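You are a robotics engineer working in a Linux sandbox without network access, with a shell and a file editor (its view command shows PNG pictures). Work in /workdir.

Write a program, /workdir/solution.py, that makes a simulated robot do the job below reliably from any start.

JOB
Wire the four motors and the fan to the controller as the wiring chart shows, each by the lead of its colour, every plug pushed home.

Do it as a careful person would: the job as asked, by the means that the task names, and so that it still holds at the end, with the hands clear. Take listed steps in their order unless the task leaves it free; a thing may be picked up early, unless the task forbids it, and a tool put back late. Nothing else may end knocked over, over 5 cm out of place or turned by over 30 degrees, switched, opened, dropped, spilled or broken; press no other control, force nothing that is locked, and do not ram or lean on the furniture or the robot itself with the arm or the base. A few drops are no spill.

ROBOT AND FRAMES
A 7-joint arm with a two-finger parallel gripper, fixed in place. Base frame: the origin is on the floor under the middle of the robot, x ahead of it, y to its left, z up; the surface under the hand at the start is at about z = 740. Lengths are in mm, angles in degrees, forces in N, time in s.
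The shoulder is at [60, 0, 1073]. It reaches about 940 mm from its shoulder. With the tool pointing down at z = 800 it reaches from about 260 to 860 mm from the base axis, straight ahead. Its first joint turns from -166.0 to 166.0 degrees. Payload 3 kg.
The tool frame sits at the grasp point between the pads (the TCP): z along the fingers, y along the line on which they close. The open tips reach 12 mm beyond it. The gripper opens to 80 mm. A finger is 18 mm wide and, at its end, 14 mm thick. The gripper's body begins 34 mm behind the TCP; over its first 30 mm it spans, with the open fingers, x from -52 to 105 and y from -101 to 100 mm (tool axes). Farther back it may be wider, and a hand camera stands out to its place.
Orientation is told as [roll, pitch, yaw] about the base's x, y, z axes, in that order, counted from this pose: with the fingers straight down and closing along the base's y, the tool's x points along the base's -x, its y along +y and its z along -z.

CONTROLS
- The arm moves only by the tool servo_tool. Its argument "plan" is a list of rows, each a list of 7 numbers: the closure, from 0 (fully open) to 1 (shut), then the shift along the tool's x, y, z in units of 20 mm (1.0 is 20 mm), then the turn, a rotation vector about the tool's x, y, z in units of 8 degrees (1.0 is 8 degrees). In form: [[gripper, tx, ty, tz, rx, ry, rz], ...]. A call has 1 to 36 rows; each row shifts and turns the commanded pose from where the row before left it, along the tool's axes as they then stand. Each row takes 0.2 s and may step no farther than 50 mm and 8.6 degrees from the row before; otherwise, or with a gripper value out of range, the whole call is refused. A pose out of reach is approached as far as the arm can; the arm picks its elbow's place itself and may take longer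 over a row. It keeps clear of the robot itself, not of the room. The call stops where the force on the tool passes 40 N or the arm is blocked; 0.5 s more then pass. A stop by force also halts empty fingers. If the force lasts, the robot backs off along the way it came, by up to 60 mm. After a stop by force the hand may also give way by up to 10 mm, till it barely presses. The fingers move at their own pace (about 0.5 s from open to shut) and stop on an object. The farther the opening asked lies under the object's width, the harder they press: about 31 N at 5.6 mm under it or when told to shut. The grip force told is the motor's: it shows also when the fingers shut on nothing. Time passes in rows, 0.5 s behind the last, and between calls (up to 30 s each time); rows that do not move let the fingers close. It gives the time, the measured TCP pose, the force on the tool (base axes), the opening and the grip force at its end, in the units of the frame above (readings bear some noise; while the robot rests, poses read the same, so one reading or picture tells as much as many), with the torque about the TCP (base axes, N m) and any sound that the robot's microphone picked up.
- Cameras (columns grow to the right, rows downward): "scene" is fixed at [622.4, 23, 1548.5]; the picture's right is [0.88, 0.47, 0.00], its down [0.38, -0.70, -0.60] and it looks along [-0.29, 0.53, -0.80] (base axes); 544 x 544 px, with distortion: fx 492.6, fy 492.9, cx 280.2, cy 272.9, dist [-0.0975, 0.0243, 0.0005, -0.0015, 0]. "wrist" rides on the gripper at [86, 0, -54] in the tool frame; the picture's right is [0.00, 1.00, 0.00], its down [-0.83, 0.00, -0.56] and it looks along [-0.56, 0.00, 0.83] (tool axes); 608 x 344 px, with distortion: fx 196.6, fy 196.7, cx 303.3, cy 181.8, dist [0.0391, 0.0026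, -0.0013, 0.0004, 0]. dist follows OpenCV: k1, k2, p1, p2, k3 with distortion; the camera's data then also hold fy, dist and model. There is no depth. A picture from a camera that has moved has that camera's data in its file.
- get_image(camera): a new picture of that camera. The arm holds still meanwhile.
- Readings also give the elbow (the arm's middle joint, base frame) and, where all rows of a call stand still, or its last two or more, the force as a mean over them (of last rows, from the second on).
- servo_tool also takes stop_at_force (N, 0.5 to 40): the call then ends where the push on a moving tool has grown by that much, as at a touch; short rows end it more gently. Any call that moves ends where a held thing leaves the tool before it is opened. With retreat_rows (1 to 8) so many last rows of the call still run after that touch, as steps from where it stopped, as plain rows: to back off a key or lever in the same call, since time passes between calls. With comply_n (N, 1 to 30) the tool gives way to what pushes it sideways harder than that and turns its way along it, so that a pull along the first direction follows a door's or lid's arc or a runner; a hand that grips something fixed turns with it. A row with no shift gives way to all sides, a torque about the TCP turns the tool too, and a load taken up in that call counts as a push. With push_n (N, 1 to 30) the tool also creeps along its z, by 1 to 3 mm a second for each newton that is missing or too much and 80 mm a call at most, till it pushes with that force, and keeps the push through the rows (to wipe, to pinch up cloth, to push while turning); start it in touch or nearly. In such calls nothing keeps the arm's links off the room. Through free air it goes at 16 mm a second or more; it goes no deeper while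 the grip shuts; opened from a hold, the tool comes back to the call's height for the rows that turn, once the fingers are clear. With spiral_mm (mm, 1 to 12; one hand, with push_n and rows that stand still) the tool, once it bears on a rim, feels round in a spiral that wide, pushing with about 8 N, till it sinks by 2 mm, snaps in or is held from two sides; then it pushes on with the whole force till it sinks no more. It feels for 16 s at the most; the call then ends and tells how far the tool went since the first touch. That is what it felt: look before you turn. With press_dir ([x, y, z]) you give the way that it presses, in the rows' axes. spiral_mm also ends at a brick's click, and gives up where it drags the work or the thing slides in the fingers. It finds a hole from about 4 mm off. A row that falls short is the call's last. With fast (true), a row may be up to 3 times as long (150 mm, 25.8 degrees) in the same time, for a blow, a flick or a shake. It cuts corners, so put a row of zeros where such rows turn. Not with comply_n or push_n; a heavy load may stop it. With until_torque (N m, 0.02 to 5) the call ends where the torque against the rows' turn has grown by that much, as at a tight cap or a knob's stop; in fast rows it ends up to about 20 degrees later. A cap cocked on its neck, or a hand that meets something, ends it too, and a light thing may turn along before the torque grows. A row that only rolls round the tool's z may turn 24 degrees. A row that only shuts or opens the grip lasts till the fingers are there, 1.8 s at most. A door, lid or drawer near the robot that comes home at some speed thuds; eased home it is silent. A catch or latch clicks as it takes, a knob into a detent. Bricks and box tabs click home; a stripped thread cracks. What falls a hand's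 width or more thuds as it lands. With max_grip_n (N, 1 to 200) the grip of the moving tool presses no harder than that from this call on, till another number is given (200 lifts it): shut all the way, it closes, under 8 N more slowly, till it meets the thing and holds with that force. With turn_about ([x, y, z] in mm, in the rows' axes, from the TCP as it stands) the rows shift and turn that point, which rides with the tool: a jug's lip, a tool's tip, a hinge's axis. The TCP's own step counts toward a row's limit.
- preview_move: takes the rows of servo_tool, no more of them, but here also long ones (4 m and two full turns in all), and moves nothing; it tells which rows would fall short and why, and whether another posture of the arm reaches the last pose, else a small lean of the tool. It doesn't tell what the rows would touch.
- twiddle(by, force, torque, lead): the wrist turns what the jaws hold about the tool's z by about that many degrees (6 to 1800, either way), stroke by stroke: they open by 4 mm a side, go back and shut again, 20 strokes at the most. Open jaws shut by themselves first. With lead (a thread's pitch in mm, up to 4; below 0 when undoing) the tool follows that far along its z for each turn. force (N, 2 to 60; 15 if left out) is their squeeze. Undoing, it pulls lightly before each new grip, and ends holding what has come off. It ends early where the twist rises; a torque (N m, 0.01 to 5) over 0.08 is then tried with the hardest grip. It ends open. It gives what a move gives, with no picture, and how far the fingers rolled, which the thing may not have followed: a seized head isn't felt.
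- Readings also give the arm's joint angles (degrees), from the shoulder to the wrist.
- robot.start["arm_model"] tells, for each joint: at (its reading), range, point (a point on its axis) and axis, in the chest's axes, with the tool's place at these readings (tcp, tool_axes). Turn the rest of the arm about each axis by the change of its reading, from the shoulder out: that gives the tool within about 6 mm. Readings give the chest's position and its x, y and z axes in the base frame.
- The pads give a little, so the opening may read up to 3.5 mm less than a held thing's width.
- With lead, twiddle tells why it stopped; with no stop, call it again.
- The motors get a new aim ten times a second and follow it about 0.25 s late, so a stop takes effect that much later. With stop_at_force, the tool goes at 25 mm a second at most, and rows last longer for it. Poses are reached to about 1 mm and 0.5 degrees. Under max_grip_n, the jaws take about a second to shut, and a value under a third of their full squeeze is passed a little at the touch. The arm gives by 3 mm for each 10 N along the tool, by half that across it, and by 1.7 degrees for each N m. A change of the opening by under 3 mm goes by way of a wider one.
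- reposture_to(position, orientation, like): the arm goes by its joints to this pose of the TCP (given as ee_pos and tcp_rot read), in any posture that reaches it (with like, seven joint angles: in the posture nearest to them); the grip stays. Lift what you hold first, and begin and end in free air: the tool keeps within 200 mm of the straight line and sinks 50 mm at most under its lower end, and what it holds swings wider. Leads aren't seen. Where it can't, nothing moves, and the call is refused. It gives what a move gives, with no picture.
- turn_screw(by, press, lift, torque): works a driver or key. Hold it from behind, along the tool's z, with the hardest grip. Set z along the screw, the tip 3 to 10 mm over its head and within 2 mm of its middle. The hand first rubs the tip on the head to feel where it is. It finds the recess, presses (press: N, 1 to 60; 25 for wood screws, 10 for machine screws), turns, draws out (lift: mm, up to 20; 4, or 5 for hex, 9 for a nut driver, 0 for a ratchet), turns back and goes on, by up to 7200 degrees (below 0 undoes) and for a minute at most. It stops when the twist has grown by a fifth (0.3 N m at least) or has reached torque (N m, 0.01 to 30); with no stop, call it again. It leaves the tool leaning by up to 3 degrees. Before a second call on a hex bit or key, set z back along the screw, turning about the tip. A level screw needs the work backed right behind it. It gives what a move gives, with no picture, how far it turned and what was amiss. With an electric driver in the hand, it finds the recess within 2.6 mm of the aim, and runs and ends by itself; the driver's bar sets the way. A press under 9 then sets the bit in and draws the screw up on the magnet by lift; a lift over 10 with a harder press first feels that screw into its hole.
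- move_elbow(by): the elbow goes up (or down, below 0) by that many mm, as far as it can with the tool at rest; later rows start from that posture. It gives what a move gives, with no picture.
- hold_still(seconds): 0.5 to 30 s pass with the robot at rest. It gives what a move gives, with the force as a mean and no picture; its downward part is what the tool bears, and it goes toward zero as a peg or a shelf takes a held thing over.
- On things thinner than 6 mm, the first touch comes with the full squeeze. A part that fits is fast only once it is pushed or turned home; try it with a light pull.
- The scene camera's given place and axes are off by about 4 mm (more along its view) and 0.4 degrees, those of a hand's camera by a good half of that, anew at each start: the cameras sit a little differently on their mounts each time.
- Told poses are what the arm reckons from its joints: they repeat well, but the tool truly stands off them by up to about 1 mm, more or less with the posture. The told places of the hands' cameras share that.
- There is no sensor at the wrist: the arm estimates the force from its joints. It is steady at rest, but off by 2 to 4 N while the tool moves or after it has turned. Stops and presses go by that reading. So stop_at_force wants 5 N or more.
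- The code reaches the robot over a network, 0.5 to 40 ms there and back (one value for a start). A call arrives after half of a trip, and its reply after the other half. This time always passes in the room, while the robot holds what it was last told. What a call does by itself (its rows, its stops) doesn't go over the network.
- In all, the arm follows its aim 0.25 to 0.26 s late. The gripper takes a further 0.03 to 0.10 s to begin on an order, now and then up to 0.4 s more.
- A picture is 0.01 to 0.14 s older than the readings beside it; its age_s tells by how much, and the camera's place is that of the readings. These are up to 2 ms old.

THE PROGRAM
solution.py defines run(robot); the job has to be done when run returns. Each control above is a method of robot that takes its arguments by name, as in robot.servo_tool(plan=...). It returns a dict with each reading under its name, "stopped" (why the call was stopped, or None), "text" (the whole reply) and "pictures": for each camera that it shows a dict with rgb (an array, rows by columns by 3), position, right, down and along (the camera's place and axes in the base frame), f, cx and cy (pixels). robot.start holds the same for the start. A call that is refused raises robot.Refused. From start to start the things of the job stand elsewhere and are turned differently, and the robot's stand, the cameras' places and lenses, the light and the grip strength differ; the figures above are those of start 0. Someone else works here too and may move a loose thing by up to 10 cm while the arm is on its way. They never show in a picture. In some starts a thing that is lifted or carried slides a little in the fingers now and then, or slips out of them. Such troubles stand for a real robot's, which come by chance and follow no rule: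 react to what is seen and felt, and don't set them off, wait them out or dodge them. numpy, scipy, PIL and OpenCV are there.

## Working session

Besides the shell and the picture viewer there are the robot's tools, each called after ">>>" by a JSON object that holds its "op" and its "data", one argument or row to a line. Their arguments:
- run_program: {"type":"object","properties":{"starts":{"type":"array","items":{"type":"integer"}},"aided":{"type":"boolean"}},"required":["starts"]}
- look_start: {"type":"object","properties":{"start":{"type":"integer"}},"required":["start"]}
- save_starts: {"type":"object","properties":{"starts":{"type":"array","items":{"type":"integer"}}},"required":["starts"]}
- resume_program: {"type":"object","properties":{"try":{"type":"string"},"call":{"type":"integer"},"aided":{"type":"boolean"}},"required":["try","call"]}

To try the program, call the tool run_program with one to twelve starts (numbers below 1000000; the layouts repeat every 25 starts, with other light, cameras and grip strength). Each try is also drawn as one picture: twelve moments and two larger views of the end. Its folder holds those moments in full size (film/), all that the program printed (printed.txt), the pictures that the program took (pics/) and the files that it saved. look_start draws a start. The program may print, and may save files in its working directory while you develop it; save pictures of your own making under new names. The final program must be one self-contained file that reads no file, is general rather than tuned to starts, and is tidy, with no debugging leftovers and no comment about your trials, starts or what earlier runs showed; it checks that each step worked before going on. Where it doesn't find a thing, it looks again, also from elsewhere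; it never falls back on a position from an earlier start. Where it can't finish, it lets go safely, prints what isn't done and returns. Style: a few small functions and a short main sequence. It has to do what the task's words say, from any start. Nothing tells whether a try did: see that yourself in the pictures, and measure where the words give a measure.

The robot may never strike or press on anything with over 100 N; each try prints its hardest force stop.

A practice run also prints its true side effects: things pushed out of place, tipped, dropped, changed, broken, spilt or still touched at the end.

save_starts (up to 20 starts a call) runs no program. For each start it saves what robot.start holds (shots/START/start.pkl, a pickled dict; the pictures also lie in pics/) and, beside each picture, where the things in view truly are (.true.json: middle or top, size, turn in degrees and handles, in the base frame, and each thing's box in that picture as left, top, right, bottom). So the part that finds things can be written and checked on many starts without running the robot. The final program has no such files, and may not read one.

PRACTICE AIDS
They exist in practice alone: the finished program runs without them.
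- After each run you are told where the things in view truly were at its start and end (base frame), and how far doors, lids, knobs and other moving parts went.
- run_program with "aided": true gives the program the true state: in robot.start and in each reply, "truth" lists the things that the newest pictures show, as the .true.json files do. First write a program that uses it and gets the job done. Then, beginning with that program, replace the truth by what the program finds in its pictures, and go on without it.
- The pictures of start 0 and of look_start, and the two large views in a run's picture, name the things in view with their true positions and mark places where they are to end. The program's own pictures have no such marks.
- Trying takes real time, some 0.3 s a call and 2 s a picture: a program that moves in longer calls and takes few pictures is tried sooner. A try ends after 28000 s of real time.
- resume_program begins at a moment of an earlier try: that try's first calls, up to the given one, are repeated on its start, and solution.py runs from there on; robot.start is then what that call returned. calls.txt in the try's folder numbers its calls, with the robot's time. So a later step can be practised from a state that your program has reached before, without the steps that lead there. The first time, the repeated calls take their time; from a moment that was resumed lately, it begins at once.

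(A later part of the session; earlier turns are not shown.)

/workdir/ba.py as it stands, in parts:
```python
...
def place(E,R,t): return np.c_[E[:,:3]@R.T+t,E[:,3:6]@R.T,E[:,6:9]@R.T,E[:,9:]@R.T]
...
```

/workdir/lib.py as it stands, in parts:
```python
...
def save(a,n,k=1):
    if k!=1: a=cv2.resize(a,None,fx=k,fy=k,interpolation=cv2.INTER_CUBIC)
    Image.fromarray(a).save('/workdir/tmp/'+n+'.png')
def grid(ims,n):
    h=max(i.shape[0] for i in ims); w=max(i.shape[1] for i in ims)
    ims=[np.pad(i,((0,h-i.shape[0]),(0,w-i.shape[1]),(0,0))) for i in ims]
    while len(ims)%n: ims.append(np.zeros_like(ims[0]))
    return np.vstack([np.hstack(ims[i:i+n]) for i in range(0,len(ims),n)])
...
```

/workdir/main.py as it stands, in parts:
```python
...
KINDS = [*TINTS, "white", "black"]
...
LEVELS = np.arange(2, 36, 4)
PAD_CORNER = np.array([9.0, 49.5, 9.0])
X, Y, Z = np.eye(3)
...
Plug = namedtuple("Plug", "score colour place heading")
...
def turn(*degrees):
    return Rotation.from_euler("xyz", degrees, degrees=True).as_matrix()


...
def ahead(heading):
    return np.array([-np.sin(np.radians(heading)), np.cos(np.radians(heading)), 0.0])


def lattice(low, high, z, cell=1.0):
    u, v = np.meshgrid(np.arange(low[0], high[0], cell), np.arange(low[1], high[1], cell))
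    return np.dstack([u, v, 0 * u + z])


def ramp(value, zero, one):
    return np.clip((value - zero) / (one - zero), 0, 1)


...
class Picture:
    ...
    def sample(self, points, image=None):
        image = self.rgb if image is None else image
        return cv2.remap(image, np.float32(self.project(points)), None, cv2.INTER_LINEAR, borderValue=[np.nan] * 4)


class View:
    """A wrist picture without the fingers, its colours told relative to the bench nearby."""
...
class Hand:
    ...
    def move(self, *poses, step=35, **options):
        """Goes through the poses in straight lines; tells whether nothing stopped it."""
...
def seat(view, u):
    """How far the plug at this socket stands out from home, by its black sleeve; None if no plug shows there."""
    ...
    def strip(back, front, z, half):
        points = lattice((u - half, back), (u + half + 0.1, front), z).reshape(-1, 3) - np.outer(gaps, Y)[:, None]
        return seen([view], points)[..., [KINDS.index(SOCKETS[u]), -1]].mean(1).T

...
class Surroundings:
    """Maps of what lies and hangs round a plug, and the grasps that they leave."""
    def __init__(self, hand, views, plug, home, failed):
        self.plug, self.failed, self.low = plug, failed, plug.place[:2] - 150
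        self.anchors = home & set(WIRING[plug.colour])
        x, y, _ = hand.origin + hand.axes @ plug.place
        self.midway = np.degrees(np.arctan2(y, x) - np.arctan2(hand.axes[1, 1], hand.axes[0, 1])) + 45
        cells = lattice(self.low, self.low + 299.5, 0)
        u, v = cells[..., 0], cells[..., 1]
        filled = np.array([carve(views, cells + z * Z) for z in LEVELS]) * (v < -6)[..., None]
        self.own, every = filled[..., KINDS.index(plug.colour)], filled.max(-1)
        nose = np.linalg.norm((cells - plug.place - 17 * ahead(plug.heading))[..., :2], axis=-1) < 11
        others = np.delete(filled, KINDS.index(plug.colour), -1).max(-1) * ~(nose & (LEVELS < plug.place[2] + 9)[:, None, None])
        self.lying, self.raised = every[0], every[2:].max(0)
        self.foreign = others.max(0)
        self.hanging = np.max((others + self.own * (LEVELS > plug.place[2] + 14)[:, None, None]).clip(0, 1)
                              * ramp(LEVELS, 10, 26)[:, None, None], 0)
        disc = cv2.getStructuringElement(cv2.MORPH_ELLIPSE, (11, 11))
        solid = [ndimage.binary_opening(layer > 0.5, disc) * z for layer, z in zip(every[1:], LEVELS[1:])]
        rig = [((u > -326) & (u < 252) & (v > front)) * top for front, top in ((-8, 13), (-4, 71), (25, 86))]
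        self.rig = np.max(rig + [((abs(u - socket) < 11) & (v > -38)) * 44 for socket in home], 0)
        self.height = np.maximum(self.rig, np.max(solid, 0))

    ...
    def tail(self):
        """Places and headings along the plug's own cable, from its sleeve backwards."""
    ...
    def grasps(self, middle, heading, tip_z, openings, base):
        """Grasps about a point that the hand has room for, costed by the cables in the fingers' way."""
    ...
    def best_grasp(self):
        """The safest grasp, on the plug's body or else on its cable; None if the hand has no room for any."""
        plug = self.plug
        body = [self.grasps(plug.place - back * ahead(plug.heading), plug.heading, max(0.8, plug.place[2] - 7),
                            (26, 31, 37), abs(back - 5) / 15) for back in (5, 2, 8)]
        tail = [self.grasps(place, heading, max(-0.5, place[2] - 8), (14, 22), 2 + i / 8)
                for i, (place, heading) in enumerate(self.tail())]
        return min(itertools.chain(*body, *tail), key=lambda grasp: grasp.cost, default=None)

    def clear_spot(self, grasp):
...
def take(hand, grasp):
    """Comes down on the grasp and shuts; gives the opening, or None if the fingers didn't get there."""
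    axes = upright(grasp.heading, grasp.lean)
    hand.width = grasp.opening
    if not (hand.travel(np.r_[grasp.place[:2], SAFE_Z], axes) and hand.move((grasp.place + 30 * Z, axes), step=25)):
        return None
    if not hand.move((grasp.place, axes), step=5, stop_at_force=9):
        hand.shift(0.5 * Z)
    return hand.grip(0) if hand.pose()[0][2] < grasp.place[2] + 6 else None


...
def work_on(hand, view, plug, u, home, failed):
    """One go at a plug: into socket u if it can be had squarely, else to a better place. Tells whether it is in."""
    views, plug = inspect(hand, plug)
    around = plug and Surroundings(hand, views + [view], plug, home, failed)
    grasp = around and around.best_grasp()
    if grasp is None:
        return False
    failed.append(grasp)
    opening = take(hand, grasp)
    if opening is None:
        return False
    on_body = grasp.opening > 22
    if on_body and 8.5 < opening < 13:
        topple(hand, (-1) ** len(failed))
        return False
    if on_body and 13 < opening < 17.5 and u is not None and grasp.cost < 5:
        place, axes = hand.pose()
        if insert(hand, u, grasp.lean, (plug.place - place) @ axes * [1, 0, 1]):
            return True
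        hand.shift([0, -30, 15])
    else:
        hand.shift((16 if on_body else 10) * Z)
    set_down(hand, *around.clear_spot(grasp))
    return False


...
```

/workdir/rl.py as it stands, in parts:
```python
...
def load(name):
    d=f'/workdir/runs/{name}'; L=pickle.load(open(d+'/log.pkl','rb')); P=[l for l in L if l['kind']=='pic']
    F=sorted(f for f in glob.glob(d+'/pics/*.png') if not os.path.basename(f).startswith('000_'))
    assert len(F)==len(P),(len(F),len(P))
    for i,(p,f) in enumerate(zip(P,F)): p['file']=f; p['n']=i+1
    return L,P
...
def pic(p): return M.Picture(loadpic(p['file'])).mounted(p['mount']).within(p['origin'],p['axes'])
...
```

>>> {"op": "run_program", "data": {
  "starts": [0,3,11,14],
  "aided": true
}}

```text
start 0: the program ran to its end; ended at 665 s after 530 calls; force stops 9, the hardest at 40 N; side effects: none; picture: runs/011_start0/film.png
truly, at the start (base frame, mm): red lead middle [219.0, 605.0, 743.0]; red plug middle [309.0, 670.0, 745.0], turned -67.0 degrees; red plug middle [328.0, 625.0, 745.0], turned -67.0 degrees; yellow lead middle [144.0, 706.0, 743.0]; yellow plug middle [208.0, 798.0, 745.0], turned -47.0 degrees; yellow plug middle [240.0, 763.0, 745.0], turned -47.0 degrees; blue lead middle [289.0, 469.0, 743.0]; blue plug middle [345.0, 566.0, 745.0], turned -43.0 degrees; blue plug middle [380.0, 533.0, 745.0], turned -43.0 degrees; green lead middle [554.0, 277.0, 743.0]; green plug middle [578.0, 386.0, 745.0], turned -25.0 degrees; green plug middle [622.0, 366.0, 745.0], turned -25.0 degrees; white lead middle [327.0, 398.0, 743.0]; white plug middle [392.0, 489.0, 745.0], turned -48.0 degrees; white plug middle [424.0, 454.0, 745.0], turned -48.0 degrees; orange pulley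 middle [-14.0, 742.0, 748.0], turned -45.0 degrees
truly, at the end (base frame, mm): red lead middle [147.0, 622.0, 743.0]; red plug middle [227.0, 703.0, 745.0], turned -52.0 degrees; red plug middle [256.0, 646.0, 745.0], turned -73.0 degrees; yellow lead middle [302.0, 536.0, 751.0]; yellow plug middle [208.0, 607.0, 746.0], turned -12.0 degrees; yellow plug middle [420.0, 646.0, 776.0], turned -45.0 degrees; blue lead middle [380.0, 379.0, 743.0]; blue plug middle [436.0, 478.0, 745.0], turned -42.0 degrees; blue plug middle [474.0, 438.0, 745.0], turned -43.0 degrees; green lead middle [531.0, 228.0, 743.0]; green plug middle [477.0, 331.0, 745.0], turned 4.0 degrees; green plug middle [603.0, 336.0, 745.0], turned -24.0 degrees; white lead middle [550.0, 317.0, 755.0]; white plug middle [431.0, 363.0, 747.0], turned 37.0 degrees; white plug middle [625.0, 441.0, 776.0], turned -45.0 degrees; wiring chart middle [608.0, 800.0, 873.0], turned -41.0 degrees
y'b'g'rrrrrrrryYyyyybbbbbbbbwwwWwwg cpu 121

start 3: the program ran to its end; ended at 684 s after 535 calls; force stops 6, the hardest at 40 N; side effects: none; picture: runs/011_start3/film.png
truly, at the start (base frame, mm): red lead middle [173.0, 477.0, 743.0]; red plug middle [232.0, 571.0, 745.0], turned -44.0 degrees; red plug middle [267.0, 538.0, 745.0], turned -44.0 degrees; yellow lead middle [70.0, 515.0, 743.0]; yellow plug middle [129.0, 610.0, 745.0], turned -44.0 degrees; yellow plug middle [163.0, 577.0, 745.0], turned -44.0 degrees; blue lead middle [333.0, 355.0, 743.0]; blue plug middle [344.0, 466.0, 745.0], turned -17.0 degrees; blue plug middle [390.0, 451.0, 745.0], turned -18.0 degrees; green lead middle [491.0, 233.0, 743.0]; green plug middle [582.0, 298.0, 745.0], turned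 -67.0 degrees; green plug middle [601.0, 254.0, 745.0], turned -67.0 degrees; white lead middle [363.0, 270.0, 743.0]; white plug middle [421.0, 366.0, 745.0], turned -42.0 degrees; white plug middle [455.0, 333.0, 745.0], turned -44.0 degrees
truly, at the end (base frame, mm): red lead middle [285.0, 532.0, 767.0]; red plug middle [239.0, 685.0, 776.0], turned -45.0 degrees; red plug middle [441.0, 483.0, 776.0], turned -45.0 degrees; yellow lead middle [262.0, 515.0, 757.0]; yellow plug middle [287.0, 637.0, 776.0], turned -45.0 degrees; yellow plug middle [384.0, 540.0, 775.0], turned -46.0 degrees; blue lead middle [212.0, 315.0, 742.0]; blue plug middle [262.0, 405.0, 745.0], turned -45.0 degrees; blue plug middle [299.0, 393.0, 745.0], turned -41.0 degrees; green lead middle [442.0, 331.0, 760.0]; green plug middle [498.0, 427.0, 776.0], turned -45.0 degrees; green plug middle [541.0, 383.0, 776.0], turned -45.0 degrees; white lead middle [383.0, 370.0, 751.0]; white plug middle [469.0, 455.0, 776.0], turned -45.0 degrees; white plug middle [497.0, 352.0, 745.0], turned -83.0 degrees; wiring chart middle [593.0, 661.0, 873.0], turned -33.0 degrees
b'b'g'RrrrrYyYbbbbbbbbwWwwwgGGrrrRb cpu 113

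start 11: the program ran to its end; ended at 681 s after 523 calls; force stops 6, the hardest at 40 N; side effects: none; picture: runs/011_start11/film.png
truly, at the start (base frame, mm): red lead middle [156.0, 565.0, 743.0]; red plug middle [233.0, 646.0, 745.0], turned -56.0 degrees; red plug middle [259.0, 606.0, 745.0], turned -56.0 degrees; yellow lead middle [41.0, 665.0, 743.0]; yellow plug middle [125.0, 739.0, 745.0], turned -61.0 degrees; yellow plug middle [149.0, 697.0, 745.0], turned -61.0 degrees; blue lead middle [269.0, 509.0, 743.0]; blue plug middle [346.0, 590.0, 745.0], turned -56.0 degrees; blue plug middle [373.0, 550.0, 745.0], turned -56.0 degrees; green lead middle [383.0, 399.0, 743.0]; green plug middle [484.0, 449.0, 745.0], turned -76.0 degrees; green plug middle [495.0, 403.0, 745.0], turned -76.0 degrees; white lead middle [243.0, 410.0, 743.0]; white plug middle [323.0, 489.0, 745.0], turned -58.0 degrees; white plug middle [349.0, 448.0, 745.0], turned -58.0 degrees; orange pulley middle [-85.0, 742.0, 748.0], turned -45.0 degrees
truly, at the end (base frame, mm): red lead middle [149.0, 645.0, 752.0]; red plug middle [204.0, 791.0, 776.0], turned -45.0 degrees; red plug middle [251.0, 513.0, 746.0], turned -130.0 degrees; yellow lead middle [141.0, 650.0, 752.0]; yellow plug middle [252.0, 743.0, 776.0], turned -45.0 degrees; yellow plug middle [221.0, 559.0, 745.0], turned -107.0 degrees; blue lead middle [294.0, 480.0, 751.0]; blue plug middle [176.0, 503.0, 745.0], turned 35.0 degrees; blue plug middle [377.0, 618.0, 776.0], turned -45.0 degrees; green lead middle [457.0, 232.0, 743.0]; green plug middle [504.0, 325.0, 745.0], turned -46.0 degrees; green plug middle [549.0, 308.0, 745.0], turned -41.0 degrees; white lead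 middle [459.0, 377.0, 749.0]; white plug middle [449.0, 504.0, 745.0], turned -9.0 degrees; white plug middle [554.0, 441.0, 776.0], turned -45.0 degrees; wiring chart middle [478.0, 802.0, 873.0], turned -45.0 degrees
y'b'g'Rrrrryyy'y'yYyybbbBbbwWwwwwggg'g' cpu 114

start 14: the program ran to its end; ended at 670 s after 528 calls; force stops 3, the hardest at 40 N; side effects: none; picture: runs/011_start14/film.png
truly, at the start (base frame, mm): red lead middle [295.0, 527.0, 743.0]; red plug middle [311.0, 635.0, 745.0], turned -18.0 degrees; red plug middle [343.0, 626.0, 745.0], turned -14.0 degrees; yellow lead middle [173.0, 645.0, 743.0]; yellow plug middle [205.0, 752.0, 745.0], turned -29.0 degrees; yellow plug middle [247.0, 729.0, 745.0], turned -29.0 degrees; blue lead middle [344.0, 397.0, 744.0]; blue plug middle [322.0, 501.0, 747.0], turned -5.0 degrees; blue plug middle [406.0, 504.0, 746.0], turned -23.0 degrees; green lead middle [546.0, 248.0, 743.0]; green plug middle [543.0, 360.0, 745.0], turned -11.0 degrees; green plug middle [590.0, 351.0, 745.0], turned -11.0 degrees; white lead middle [358.0, 428.0, 744.0]; white plug middle [460.0, 485.0, 745.0], turned -75.0 degrees; white plug middle [468.0, 422.0, 746.0], turned -75.0 degrees; bed carriage middle [640.0, 152.0, 768.0], turned -45.0 degrees
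truly, at the end (base frame, mm): red lead middle [327.0, 474.0, 751.0]; red plug middle [310.0, 576.0, 745.0], turned -31.0 degrees; red plug middle [441.0, 554.0, 776.0], turned -45.0 degrees; yellow lead middle [197.0, 581.0, 752.0]; yellow plug middle [287.0, 707.0, 777.0], turned -45.0 degrees; yellow plug middle [274.0, 448.0, 749.0], turned -129.0 degrees; blue lead middle [359.0, 345.0, 743.0]; blue plug middle [373.0, 452.0, 745.0], turned -29.0 degrees; blue plug middle [404.0, 444.0, 746.0], turned 0.0 degrees; green lead middle [442.0, 400.0, 762.0]; green plug middle [498.0, 497.0, 776.0], turned -45.0 degrees; green plug middle [541.0, 453.0, 776.0], turned -45.0 degrees; white lead middle [456.0, 397.0, 759.0]; white plug middle [469.0, 526.0, 776.0], turned -45.0 degrees; white plug middle [589.0, 405.0, 776.0], turned -45.0 degrees; wiring chart middle [503.0, 807.0, 873.0], turned -41.0 degrees
y'b'g'rrRrrrYYbbbbbbbbwWwWgGGryyyrr cpu 112
```

```bash
cd /workdir && cat runs/011_start0/steps.txt; echo; head -20 runs/011_start3/steps.txt
```

```text
c25 p8 y>None -289,-55,6 h0 s0.87 err 1,-0,-0/2 G2.3(k0 l6 o22) take 2.7 dz0.8 down -339,-145,12 --
c41 p12 b>None -76,-121,6 h0 s0.90 err 0,-1,-0/-2 G2.3(k0 l6 o22) take 2.6 dz0.8 down -62,-215,12 --
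c57 p16 g>None 215,-82,6 h20 s0.90 err -1,-0,-0/0 G2.2(k8 l6 o22) STOP(40N@227,-110,13) take 7.4 dz1.0 down 254,-158,12 --
c73 p20 r>-285 -174,-72,6 h-20 s0.89 err 1,-0,-0/2 G2.3(k-4 l6 o22) take 2.9 dz0.6 down -218,-138,12 --
c89 p24 r>0 -130,-91,6 h-20 s0.88 err 0,-1,-0/-1 G2.3(k0 l6 o22) STOP(40N@-145,-128,14) take 2.7 dz1.1 down -172,-158,12 --
c106 p28 r>0 -172,-118,6 h0 s0.89 err 1,-1,-0/0 G2.3(k0 l6 o22) STOP(40N@-172,-159,13) take 2.6 dz1.2 down -117,-159,12 --
c122 p32 r>-285 -218,-101,6 h10 s0.85 err -0,0,-0/5 G2.3(k-4 l6 o22) take 2.9 dz0.7 down -175,-131,12 --
c138 p36 r>-285 -176,-92,6 h0 s0.88 err 0,-1,-0/1 G2.3(k-4 l6 o22) take 2.9 dz1.0 down -217,-133,12 --
c155 p40 r>0 -115,-113,6 h-10 s0.87 err 0,0,-0/4 G2.3(k-8 l6 o22) STOP(touch@-125,-151,13) take 2.9 dz1.0 down -164,-163,12 --
c172 p44 r>0 -163,-123,6 h0 s0.89 err 1,-0,-0/1 G2.5(k-14 l6 o22) STOP(40N@-165,-173,13) take 2.6 dz1.0 down -194,-202,12 --
c188 p48 r>-285 -217,-121,6 h-10 s0.86 err 0,-0,-0/5 G2.4(k-4 l6 o14) take 2.7 dz0.9 down -264,-151,12 --
c204 p52 y>-80 -337,-104,6 h0 s0.79 err 1,0,-0/1 G2.3(k0 l6 o22) STOP(40N@-339,-145,13) take 7.4 dz0.9 down -324,-198,12 --
c220 p57 y>-80 -314,-147,6 h-20 s0.85 err 1,-0,-0/-3 G1.2(k0 l6 o37) take 15.2 dz-0.4 push(snap -80,-16,43) OK
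c236 p61 y>-217 -333,-110,6 h70 s0.82 err -1,-1,-1/5 t87/14 G2.3(k-4 l6 o22) take 2.7 dz0.7 STOP(touch@-277,-168,17) down -277,-169,12 --
c253 p65 y>-217 -301,-160,6 h80 s0.83 err 0,-2,-1/4 t88/12 G2.6(k-8 l6 o22) STOP(touch@-242,-174,14) take 2.6 dz1.2 down -181,-209,12 --
c269 p69 y>-217 -243,-175,6 h70 s0.84 err 0,0,-1/-3 t87/13 G2.2(k4 l6 o22) STOP(40N@-214,-185,13) take 16.6 dz0.9 down -117,-211,12 --
c283 p73 y>-217 -181,-187,6 h50 s0.83 err 1,-0,-0/-5 G2.2(k8 l6 o22) STOP(40N@-157,-205,14) take 10.6 dz1.5 down -118,-216,12 --
c298 p77 b>-149 -25,-136,6 h20 s0.79 err -0,-0,-1/-5 G5.5(k-16 l6 o14) STOP(touch@4,-240,17) take 0.0 dz4.9 down 77,-198,12 --
c313 p81 b>-149 -23,-136,6 h20 s0.82 err -0,-1,-1/-2 G7.6(k-20 l6 o14) STOP(touch@0,-241,17) take 0.0 dz4.9 down 127,-208,12 --
c330 p85 b>-40 0,-135,6 h0 s0.81 err -0,-1,-0/-2 G6.7(k0 l6 o14) STOP(touch@0,-196,17) take 2.9 dz4.8 STOP(touch@-61,-230,19) down -61,-231,12 --
c347 p89 b>-40 6,-139,6 h0 s0.88 err -0,-0,-0/3 G3.2(k-10 l6 o22) STOP(touch@6,-180,17) take 3.4 dz4.5 STOP(touch@117,-209,17) down 117,-210,12 --
c363 p93 b>-149 -28,-155,6 h20 s0.91 err 0,-1,-0/-1 G2.6(k4 l6 o22) take 2.7 dz0.9 down 34,-201,12 --
c379 p97 b>-149 34,-138,6 h0 s0.90 err 0,-0,-0/-2 G2.3(k0 l6 o22) take 2.6 dz0.9 down 62,-227,12 --
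c396 p101 b>-40 115,-179,6 h-10 s0.91 err 0,-0,-1/2 t91/12 G2.5(k-4 l6 o14) STOP(touch@108,-208,16) take 3.2 dz4.7 STOP(touch@78,-161,24) down 78,-161,12 --
c412 p105 b>-40 78,-130,6 h10 s0.86 err -1,-1,-1/5 t91/12 G2.5(k-4 l6 o22) take 2.6 dz0.9 down 113,-152,12 --
c429 p109 w>40 144,-170,6 h-20 s0.81 err -0,0,-0/2 G3.0(k0 l6 o14) STOP(touch@133,-198,16) take 3.0 dz4.2 STOP(touch@81,-214,17) down 80,-213,12 --
c446 p113 w>40 80,-181,6 h0 s0.83 err -1,1,-2/-1 t89/15 G2.3(k4 l6 o22) STOP(40N@81,-222,14) take 3.4 dz1.1 down 121,-222,12 --
c462 p117 w>210 161,-176,6 h0 s0.85 err -1,-1,-0/4 G2.2(k-4 l6 o22) take 2.7 dz1.0 STOP(40N@213,-219,14) down 213,-221,12 --
c478 p122 w>210 214,-189,6 h-10 s0.85 err 0,-0,-0/-4 G1.2(k0 l6 o31) take 15.2 dz-0.3 push(snap 210,-17,44) OK
c494 p126 w>40 94,-191,6 h80 s0.87 err -1,1,-1/-3 t89/11 G2.3(k4 l6 o22) take 2.7 dz1.0 down 189,-197,12 --
c511 p130 w>40 143,-182,6 h80 s0.84 err -1,0,-0/-5 G2.2(k4 l6 o22) STOP(touch@173,-186,14) take 2.7 dz0.9 down 194,-152,12 --
c528 p134 g>80 242,-118,6 h20 s0.90 err -1,-1,-0/0 G2.4(k-16 l6 o22) STOP(touch@254,-146,13) take 2.7 dz0.8 down 210,-220,12 --


c25 p8 b>None -14,-70,6 h30 s0.88 err -0,-0,0/3 G2.2(k0 l6 o22) take 2.9 dz0.8 down 20,-164,12 --
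c41 p12 b>None -49,-110,6 h10 s0.87 err -0,-0,0/5 G2.2(k-8 l6 o22) take 2.9 dz0.7 down -45,-196,12 --
c57 p16 g>None 231,-42,6 h-20 s0.90 err 1,0,0/2 G1.6(k10 l14 o31) take 15.4 dz-0.8 STOP(touch@250,-129,19) down 251,-131,15 --
c74 p21 r>0 -162,-95,6 h0 s0.88 err 0,0,0/-1 G2.3(k0 l6 o37) STOP(40N@-163,-101,13) take 15.4 dz-0.5 push(snap -0,-16,43) OK
c91 p25 r>-285 -207,-92,6 h50 s0.86 err 0,0,0/-5 G2.2(k4 l6 o22) STOP(40N@-182,-111,13) take 2.6 dz1.4 down -144,-122,12 --
c107 p29 r>-285 -161,-94,6 h50 s0.88 err 0,-1,0/0 G2.2(k4 l6 o22) take 2.9 dz0.7 down -98,-124,12 --
c123 p33 r>-285 -115,-95,6 h30 s0.88 err -0,1,-1/-3 t88/12 G2.4(k4 l6 o22) take 2.9 dz0.6 down -143,-180,12 --
c139 p37 r>-285 -172,-156,6 h60 s0.86 err 1,1,0/-5 G2.2(k4 l6 o22) STOP(40N@-147,-170,13) take 5.8 dz0.9 down -125,-136,12 --
c155 p42 y>-80 -262,-141,6 h0 s0.86 err 1,0,0/-1 G0.9(k10 l6 o31) take 15.4 dz0.2 push(snap -81,-12,50) OK
c172 p46 y>-217 -303,-137,6 h70 s0.86 err 1,-1,0/-2 G2.2(k0 l6 o22) STOP(touch@-274,-147,13) take 2.9 dz0.7 down -235,-186,12 --
c188 p51 y>-217 -261,-169,6 h70 s0.84 err 0,-0,0/-5 G2.2(k10 l6 o37) take 15.4 dz-0.4 push(snap -217,-16,44) OK
c204 p55 b>-40 -50,-155,6 h10 s0.90 err 0,-0,0/0 G2.9(k-10 l6 o22) STOP(40N@-37,-234,13) take 3.2 dz0.9 down -3,-255,12 --
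c220 p59 b>-149 -9,-173,6 h10 s0.84 err -0,1,0/5 G2.6(k-8 l6 o22) STOP(40N@-3,-234,13) take 2.6 dz0.9 down -72,-252,12 --
c237 p63 b>-149 -60,-184,6 h0 s0.80 err 0,0,0/3 G2.5(k-4 l6 o22) STOP(touch@-62,-234,13) take 2.9 dz1.1 down -22,-235,12 --
c254 p67 b>-40 11,-172,9 h10 s0.61 err -2,-0,4/9 G2.5(k2 l6 o22) STOP(touch@16,-222,13) take 2.9 dz1.0 STOP(touch@55,-233,15) down 54,-233,12 --
c271 p71 b>-149 -22,-184,6 h0 s0.85 err 0,0,0/0 G2.6(k-10 l6 o22) STOP(40N@-22,-245,13) take 2.9 dz0.9 down -62,-245,12 --
c288 p75 b>-149 -55,-180,6 h0 s0.83 err 2,1,0/-2 G2.7(k8 l6 o22) STOP(touch@-54,-250,13) take 2.9 dz0.9 down 20,-208,12 --
c305 p79 b>-40 64,-162,6 h0 s0.91 err 1,1,0/1 G2.7(k0 l6 o22) STOP(touch@62,-193,16) take 3.2 dz4.5 down 33,-221,12 --
c321 p83 b>-40 34,-184,6 h0 s0.84 err 0,-0,0/1 G2.3(k0 l6 o22) take 2.9 dz0.8 down -34,-207,12 --
c338 p87 w>210 117,-107,6 h0 s0.86 err 1,0,0/-1 G2.2(k0 l6 o22) STOP(touch@117,-137,13) take 2.9 dz0.9 down 156,-148,12 --
```

```bash
cd /workdir && cat > t5.py <<'EOF'
from rl import *
import time,sys,re
class H: pass
def cases(name):
    out=[]
    for l in open(f'runs/{name}/steps.txt'):
        m=re.match(r'c(\d+) p(\d+) (\w)>(\S+) (?:.*? )??(-?\d+),(-?\d+),(\d+) h(-?\d+) s',l)
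        if m: out.append((int(m[2]),m[3],m[4],tuple(map(float,m.groups()[4:8])),l.strip()))
    return out
_c={}
def build(name,k):
    if name not in _c: _c[name]=load(name)
    L,P=_c[name]; n,c,u,pl,l=cases(name)[k]
    while 'inspect' not in P[n-1]['tag']: n-=1
    V=[M.View(pic(p)) for p in P[n-3:n]+[P[n-4]]]; h=H(); h.origin,h.axes=P[n-1]['origin'],P[n-1]['axes']
    colour=[x for x in M.WIRING if x[0]==c][0]
    home={u for u in M.SOCKETS if M.seat(V[3],u) is not None}
    return h,V,M.Plug(1,colour,np.array(pl[:3]),pl[3]),home,l
def draw(S,V,g,maps):
    lo=np.array([80,40]); G=M.lattice(S.low+lo,S.low+[220,200],0)
    top=np.uint8(np.nan_to_num(V[1].pic.sample(G+[0,0,8])))
    for p,_ in S.tail(): cv2.circle(top,tuple(np.int32(p[:2]-S.low-lo).tolist()),1,(255,255,255),-1)
    if g:
      for sg in (-1,1): cv2.polylines(top,[np.int32([(g.place+M.turn(0,0,g.heading)@[sg*(g.opening/2+a),b,0])[:2]-S.low-lo for a,b in ((0,-9),(14,-9),(14,9),(0,9))])],True,(0,255,0))
    return [r[::-1] for r in [top]+[np.uint8(255*np.dstack([m[40:200,80:220]]*3).clip(0,1)) for m in maps]]
if __name__=='__main__':
  ims=[]
  for name,k in (('011_start0',3),('011_start0',5),('011_start0',11),('011_start0',17),('011_start3',4)):
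    h,V,plug,home,l=build(name,k); S=M.Surroundings(h,V,plug,home,[])
    body=[g for back in (5,2,8) for g in S.grasps(plug.place-back*M.ahead(plug.heading),plug.heading,max(.8,plug.place[2]-7),(26,31,37),abs(back-5)/15)]
    g=min(body,key=lambda g:g.cost,default=None); print(l[:70],len(body),g)
    ims+=draw(S,V,g,(S.lying,S.raised,S.hanging,S.foreign,S.height/40))
  save(grid(ims,6),'a',1.3)
EOF
python t5.py
```

```text
c73 p20 r>-285 -174,-72,6 h-20 s0.89 err 1,-0,-0/2 G2.3(k-4 l6 o22) ta 308 Grasp(cost=np.float64(3.325155851059402), place=array([-176. ,  -77.6,   13.7]), heading=-20.0, lean=6, opening=37)
c106 p28 r>0 -172,-118,6 h0 s0.89 err 1,-1,-0/0 G2.3(k0 l6 o22) STOP(4 454 Grasp(cost=np.float64(2.983951887120436), place=array([-172.2, -126.9,   13.7]), heading=-10.0, lean=6, opening=37)
c204 p52 y>-80 -337,-104,6 h0 s0.79 err 1,0,-0/1 G2.3(k0 l6 o22) STOP( 314 Grasp(cost=np.float64(3.127460170906738), place=array([-337. , -112.9,   13.7]), heading=0.0, lean=6, opening=37)
c298 p77 b>-149 -25,-136,6 h20 s0.79 err -0,-0,-1/-5 G5.5(k-16 l6 o14) 0 None
c91 p25 r>-285 -207,-92,6 h50 s0.86 err 0,0,0/-5 G2.2(k4 l6 o22) STOP( 238 Grasp(cost=np.float64(3.0177447687880496), place=array([-200.3,  -97.9,   13.7]), heading=40.0, lean=6, opening=37)
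```

View /workdir/tmp/a.png

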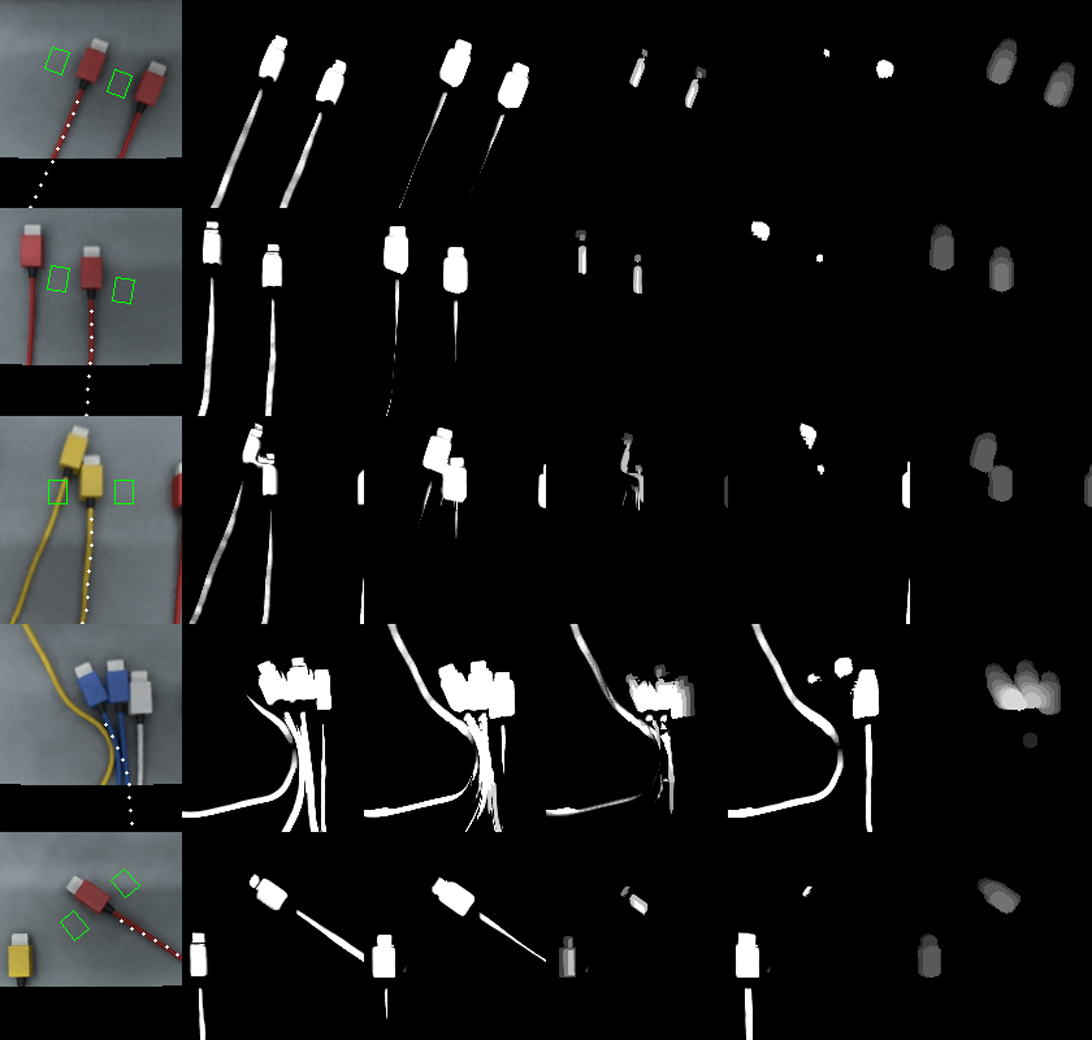

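```bash
cd /workdir && python - <<'EOF'
from rl import *
L,P=load('011_start3')
n=0
for i,l in enumerate(L):
    if l['kind']=='run' and '40 N' in l['text'] and n<2:
        n+=1
        print(l['opts'],l['pose'][0],l['text'][:700]); print('   next',L[i+1]['opts'],L[i+1]['pose'][0],L[i+1]['text'][:300]); print()
EOF
grep -o "STOP([^)]*) take [^ ]* dz[^ ]*" runs/010_*/steps.txt | head -30
```

```text
{'stop_at_force': 9} [-162.8 -101.    13.1] clock: 84.5
ee_pos: [262.5, 534.5, 752.9]
tcp_rot: [-0.1, -5.7, 45.1]
contact_force: [-0.7, -1.1, 1.9]
torque: [0.08, -0.09, 0.12]
opening: 37.4
grip_force: 0.1
joint angles: [83.3, 36.8, -11.8, 123.0, 14.7, 16.4, 15.1]
elbow: [105.8, 249.9, 1278.0]
joints allow a turn about the tool's z of: [130.0, -280.0]
chest position: [0.1, -0.2, 1073.1]
chest axes: [[1.0, 0.0, 0.0], [0.0, 1.0, 0.0], [0.0, 0.0, 1.0]]
stops so far: 1, the hardest at 40 N
stopped in row 7: the force on the tool passed its limit at 40 N (the readings are from after the stop); the commanded pose is now the measured one
   next {} [-162.9 -101.    13.1] clock: 85.2
ee_pos: [262.4, 534.5, 752.9]
tcp_rot: [-0.2, -5.7, 45.1]
contact_force: [-0.4, -1.1, 2.6]
torque: [0.1, -0.05, 0.15]
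opening: 37.4
grip_force: 0.0
joint angles: [83.4, 36.8, -11.8, 123.0, 14.7, 16.4, 15.1]
elbow: [105.8, 249.9, 1278.0]
joints allow a turn about the tool's z of: [130.0, 

{} [-162.9 -101.    13.1] clock: 85.2
ee_pos: [262.4, 534.5, 752.9]
tcp_rot: [-0.2, -5.7, 45.1]
contact_force: [-0.4, -1.1, 2.6]
torque: [0.1, -0.05, 0.15]
opening: 37.4
grip_force: 0.0
joint angles: [83.4, 36.8, -11.8, 123.0, 14.7, 16.4, 15.1]
elbow: [105.8, 249.9, 1278.0]
joints allow a turn about the tool's z of: [130.0, -280.0]
chest position: [0.1, -0.2, 1073.1]
chest axes: [[1.0, 0.0, 0.0], [0.0, 1.0, 0.0], [0.0, 0.0, 1.0]]
stops so far: 1, the hardest at 40 N
   next {} [-162.9 -101.    13.2] clock: 86.5
ee_pos: [262.4, 534.5, 753.0]
tcp_rot: [-0.2, -5.7, 45.1]
contact_force: [-0.2, -1.5, 1.9]
mean force: [-0.29, -1.54, 2.4]
torque: [0.16, -0.01, 0.14]
opening: 15.4
grip_force: 26.9
joint angles: [83.4, 36.8, -11.8, 123.0, 14.7, 16.4, 15.1]
elbow: [105.8, 249.9, 1278.0]
joints allow a tu

runs/010_start14/steps.txt:STOP(touch@-137,-65,17) take 3.4 dz4.2
runs/010_start14/steps.txt:STOP(40N@-61,-85,16) take 0.0 dz4.4
runs/010_start2/steps.txt:STOP(touch@-28,-120,26) take None dz11.2
runs/010_start2/steps.txt:STOP(touch@-27,-122,26) take None dz11.5
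runs/010_start2/steps.txt:STOP(touch@168,-100,22) take None dz7.0
runs/010_start2/steps.txt:STOP(touch@219,-73,23) take None dz8.8
runs/010_start2/steps.txt:STOP(touch@219,-70,23) take None dz9.5
runs/010_start20/steps.txt:STOP(touch@-245,-218,20) take 15.1 dz5.8
runs/010_start20/steps.txt:STOP(touch@23,-46,21) take None dz6.4
runs/010_start3/steps.txt:STOP(touch@-234,-51,25) take None dz9.9
runs/010_start3/steps.txt:STOP(touch@-238,-51,24) take None dz8.1
```

```bash
cd /workdir && python - <<'EOF'
s=open('main.py').read()
a=s.index("        nose = np.linalg.norm((cells - plug.place - 17")
b=s.index("        rig = [((u > -326)")
s=s[:a]+'''        nose = np.linalg.norm((cells - plug.place - 17 * ahead(plug.heading))[..., :2], axis=-1) < 11
        self.foreign = np.delete(filled, KINDS.index(plug.colour), -1).max((0, -1)) * ~nose
        self.lying, self.raised = every[0], every[2:].max(0)
        disc = cv2.getStructuringElement(cv2.MORPH_ELLIPSE, (11, 11))
        solid = [ndimage.binary_opening(layer > 0.5, disc) * z for layer, z in zip(every[1:], LEVELS[1:])]
        thin = ~ndimage.binary_dilation(np.any(solid, 0), iterations=3)
        self.hanging = np.max(every * ramp(LEVELS, 10, 26)[:, None, None], 0) * thin
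'''+s[b:]
s=s.replace('''        return min(itertools.chain(*body, *tail), key=lambda grasp: grasp.cost, default=None)
''','''        best = min(itertools.chain(*body), key=lambda grasp: grasp.cost, default=None)
        if best and best.cost < SURE:
            return best
        return min(itertools.chain([best] if best else [], *tail), key=lambda grasp: grasp.cost, default=None)
''')
s=s.replace("grasp.cost < 5:","grasp.cost < SURE:")
s=s.replace("PAD_CORNER =","SURE = 5.0\nPAD_CORNER =")
s=s.replace("    if not hand.move((grasp.place, axes), step=5, stop_at_force=9):","    if not hand.move(*[(grasp.place + z * Z, axes) for z in (4, 2.5, 1.2, 0)], step=5, stop_at_force=9):")
s=s.replace("max(0.8, plug.place[2] - 7)","max(1.3, plug.place[2] - 7)")
open('main.py','w').write(s)
EOF
cat > t6.py <<'EOF'
from t5 import *
for name in sys.argv[1:]:
  r=[]
  for k in range(len(cases(name))):
    h,V,plug,home,l=build(name,k); S=M.Surroundings(h,V,plug,home,[]); g=S.best_grasp()
    r.append('%d%s:'%(k,plug.colour[0])+('-' if g is None else '%.1f%s'%(g.cost,'c' if g.opening<23 else '')))
  print(name,' '.join(r))
EOF
python t6.py 011_start0 & python t6.py 011_start11; wait; cat main.py dev.py > solution.py
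```

```text
011_start0 0y:0.2 1b:0.1 2g:0.1 3r:0.1 4r:0.1 5r:0.1 6r:0.1 7r:0.1 8r:0.1 9r:0.1 10r:0.6 11y:0.6 12y:0.1 13y:0.2 14y:0.1 15y:0.2 16y:0.1 17b:6.4c 18b:6.5c 19b:5.9c 20b:3.0c 21b:2.6c 22b:0.1 23b:1.9 24b:3.5 25w:1.7 26w:0.4 27w:0.2 28w:0.1 29w:0.3 30w:0.1 31g:1.0
011_start11 0y:0.1 1b:0.1 2g:0.3 3r:0.1 4r:0.1 5r:0.1 6r:0.1 7r:0.1 8y:3.6 9y:1.8 10y:2.2 11y:4.6 12y:2.9 13y:0.1 14y:6.6 15y:7.4 16b:2.3c 17b:0.3 18b:2.6c 19b:0.1 20b:1.2 21b:0.1 22w:1.3 23w:0.1 24w:2.8c 25w:0.2 26w:0.3 27w:0.1 28g:2.9c 29g:2.2 30g:3.4 31g:3.7
```

>>> {"op": "run_program", "data": {
  "starts": [0,3,11,14],
  "aided": true
}}

```text
start 0: the program ran to its end; ended at 420 s after 297 calls; force stops 0; side effects: none; picture: runs/012_start0/film.png
truly, at the start (base frame, mm): red lead middle [219.0, 605.0, 743.0]; red plug middle [309.0, 670.0, 745.0], turned -67.0 degrees; red plug middle [328.0, 625.0, 745.0], turned -67.0 degrees; yellow lead middle [144.0, 706.0, 743.0]; yellow plug middle [208.0, 798.0, 745.0], turned -47.0 degrees; yellow plug middle [240.0, 763.0, 745.0], turned -47.0 degrees; blue lead middle [289.0, 469.0, 743.0]; blue plug middle [345.0, 566.0, 745.0], turned -43.0 degrees; blue plug middle [380.0, 533.0, 745.0], turned -43.0 degrees; green lead middle [554.0, 277.0, 743.0]; green plug middle [578.0, 386.0, 745.0], turned -25.0 degrees; green plug middle [622.0, 366.0, 745.0], turned -25.0 degrees; white lead middle [327.0, 398.0, 743.0]; white plug middle [392.0, 489.0, 745.0], turned -48.0 degrees; white plug middle [424.0, 454.0, 745.0], turned -48.0 degrees; orange pulley middle [-14.0, 742.0, 748.0], turned -45.0 degrees
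truly, at the end (base frame, mm): red lead middle [323.0, 638.0, 759.0]; red plug middle [274.0, 791.0, 776.0], turned -45.0 degrees; red plug middle [476.0, 589.0, 776.0], turned -45.0 degrees; yellow lead middle [297.0, 621.0, 758.0]; yellow plug middle [323.0, 743.0, 776.0], turned -45.0 degrees; yellow plug middle [420.0, 646.0, 775.0], turned -45.0 degrees; blue lead middle [334.0, 582.0, 760.0]; blue plug middle [371.0, 695.0, 776.0], turned -45.0 degrees; blue plug middle [448.0, 618.0, 776.0], turned -45.0 degrees; green lead middle [478.0, 436.0, 760.0]; green plug middle [533.0, 533.0, 776.0], turned -45.0 degrees; green plug middle [577.0, 489.0, 776.0], turned -45.0 degrees; white lead middle [494.0, 429.0, 759.0]; white plug middle [505.0, 561.0, 776.0], turned -45.0 degrees; white plug middle [625.0, 441.0, 776.0], turned -45.0 degrees; wiring chart middle [608.0, 800.0, 873.0], turned -41.0 degrees
y'b'g'RRYYBBWWGG[10] cpu 29

start 3: the program ran to its end; ended at 429 s after 325 calls; force stops 1, the hardest at 40 N; side effects: none; picture: runs/012_start3/film.png
truly, at the start (base frame, mm): red lead middle [173.0, 477.0, 743.0]; red plug middle [232.0, 571.0, 745.0], turned -44.0 degrees; red plug middle [267.0, 538.0, 745.0], turned -44.0 degrees; yellow lead middle [70.0, 515.0, 743.0]; yellow plug middle [129.0, 610.0, 745.0], turned -44.0 degrees; yellow plug middle [163.0, 577.0, 745.0], turned -44.0 degrees; blue lead middle [333.0, 355.0, 743.0]; blue plug middle [344.0, 466.0, 745.0], turned -17.0 degrees; blue plug middle [390.0, 451.0, 745.0], turned -18.0 degrees; green lead middle [491.0, 233.0, 743.0]; green plug middle [582.0, 298.0, 745.0], turned -67.0 degrees; green plug middle [601.0, 254.0, 745.0], turned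 -67.0 degrees; white lead middle [363.0, 270.0, 743.0]; white plug middle [421.0, 366.0, 745.0], turned -42.0 degrees; white plug middle [455.0, 333.0, 745.0], turned -44.0 degrees
truly, at the end (base frame, mm): red lead middle [288.0, 531.0, 759.0]; red plug middle [239.0, 685.0, 776.0], turned -45.0 degrees; red plug middle [441.0, 483.0, 776.0], turned -45.0 degrees; yellow lead middle [263.0, 515.0, 759.0]; yellow plug middle [288.0, 637.0, 776.0], turned -45.0 degrees; yellow plug middle [385.0, 540.0, 776.0], turned -45.0 degrees; blue lead middle [299.0, 476.0, 760.0]; blue plug middle [336.0, 589.0, 776.0], turned -45.0 degrees; blue plug middle [413.0, 511.0, 776.0], turned -45.0 degrees; green lead middle [448.0, 325.0, 759.0]; green plug middle [498.0, 427.0, 776.0], turned -45.0 degrees; green plug middle [542.0, 383.0, 776.0], turned -45.0 degrees; white lead middle [457.0, 324.0, 761.0]; white plug middle [469.0, 455.0, 776.0], turned -45.0 degrees; white plug middle [590.0, 335.0, 776.0], turned -45.0 degrees; wiring chart middle [593.0, 661.0, 873.0], turned -33.0 degrees
b'b'g'RRYYBBWWggGG[10] cpu 34

start 11: the program ran to its end; ended at 517 s after 378 calls; force stops 1, the hardest at 40 N; side effects: none; picture: runs/012_start11/film.png
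truly, at the start (base frame, mm): red lead middle [156.0, 565.0, 743.0]; red plug middle [233.0, 646.0, 745.0], turned -56.0 degrees; red plug middle [259.0, 606.0, 745.0], turned -56.0 degrees; yellow lead middle [41.0, 665.0, 743.0]; yellow plug middle [125.0, 739.0, 745.0], turned -61.0 degrees; yellow plug middle [149.0, 697.0, 745.0], turned -61.0 degrees; blue lead middle [269.0, 509.0, 743.0]; blue plug middle [346.0, 590.0, 745.0], turned -56.0 degrees; blue plug middle [373.0, 550.0, 745.0], turned -56.0 degrees; green lead middle [383.0, 399.0, 743.0]; green plug middle [484.0, 449.0, 745.0], turned -76.0 degrees; green plug middle [495.0, 403.0, 745.0], turned -76.0 degrees; white lead middle [243.0, 410.0, 743.0]; white plug middle [323.0, 489.0, 745.0], turned -58.0 degrees; white plug middle [349.0, 448.0, 745.0], turned -58.0 degrees; orange pulley middle [-85.0, 742.0, 748.0], turned -45.0 degrees
truly, at the end (base frame, mm): red lead middle [253.0, 637.0, 759.0]; red plug middle [204.0, 791.0, 776.0], turned -45.0 degrees; red plug middle [406.0, 589.0, 776.0], turned -45.0 degrees; yellow lead middle [227.0, 621.0, 759.0]; yellow plug middle [252.0, 743.0, 776.0], turned -45.0 degrees; yellow plug middle [349.0, 646.0, 776.0], turned -45.0 degrees; blue lead middle [263.0, 582.0, 760.0]; blue plug middle [300.0, 695.0, 776.0], turned -45.0 degrees; blue plug middle [377.0, 618.0, 776.0], turned -45.0 degrees; green lead middle [413.0, 437.0, 762.0]; green plug middle [506.0, 489.0, 777.0], turned -45.0 degrees; green plug middle [462.0, 533.0, 776.0], turned -45.0 degrees; white lead middle [422.0, 430.0, 759.0]; white plug middle [434.0, 561.0, 776.0], turned -45.0 degrees; white plug middle [554.0, 441.0, 776.0], turned -45.0 degrees; wiring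 chart middle [478.0, 802.0, 873.0], turned -45.0 degrees
y'b'g'g'RRYYBbBWWgggGG[10] cpu 42

start 14: the program ran to its end; ended at 451 s after 329 calls; force stops 0; side effects: none; picture: runs/012_start14/film.png
truly, at the start (base frame, mm): red lead middle [295.0, 527.0, 743.0]; red plug middle [311.0, 635.0, 745.0], turned -18.0 degrees; red plug middle [343.0, 626.0, 745.0], turned -14.0 degrees; yellow lead middle [173.0, 645.0, 743.0]; yellow plug middle [205.0, 752.0, 745.0], turned -29.0 degrees; yellow plug middle [247.0, 729.0, 745.0], turned -29.0 degrees; blue lead middle [344.0, 397.0, 744.0]; blue plug middle [322.0, 501.0, 747.0], turned -5.0 degrees; blue plug middle [406.0, 504.0, 746.0], turned -23.0 degrees; green lead middle [546.0, 248.0, 743.0]; green plug middle [543.0, 360.0, 745.0], turned -11.0 degrees; green plug middle [590.0, 351.0, 745.0], turned -11.0 degrees; white lead middle [358.0, 428.0, 744.0]; white plug middle [460.0, 485.0, 745.0], turned -75.0 degrees; white plug middle [468.0, 422.0, 746.0], turned -75.0 degrees; bed carriage middle [640.0, 152.0, 768.0], turned -45.0 degrees
truly, at the end (base frame, mm): red lead middle [288.0, 602.0, 759.0]; red plug middle [240.0, 755.0, 776.0], turned -45.0 degrees; red plug middle [441.0, 554.0, 776.0], turned -45.0 degrees; yellow lead middle [262.0, 585.0, 758.0]; yellow plug middle [288.0, 707.0, 776.0], turned -45.0 degrees; yellow plug middle [384.0, 611.0, 776.0], turned -45.0 degrees; blue lead middle [333.0, 529.0, 761.0]; blue plug middle [336.0, 659.0, 776.0], turned -45.0 degrees; blue plug middle [413.0, 582.0, 776.0], turned -45.0 degrees; green lead middle [442.0, 400.0, 761.0]; green plug middle [497.0, 498.0, 776.0], turned -45.0 degrees; green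 plug middle [541.0, 453.0, 776.0], turned -45.0 degrees; white lead middle [443.0, 427.0, 763.0]; white plug middle [469.0, 526.0, 776.0], turned -45.0 degrees; white plug middle [589.0, 406.0, 776.0], turned -45.0 degrees; wiring chart middle [503.0, 807.0, 873.0], turned -41.0 degrees
y'b'g'rrRRYYBBWWGG[10] cpu 35
```

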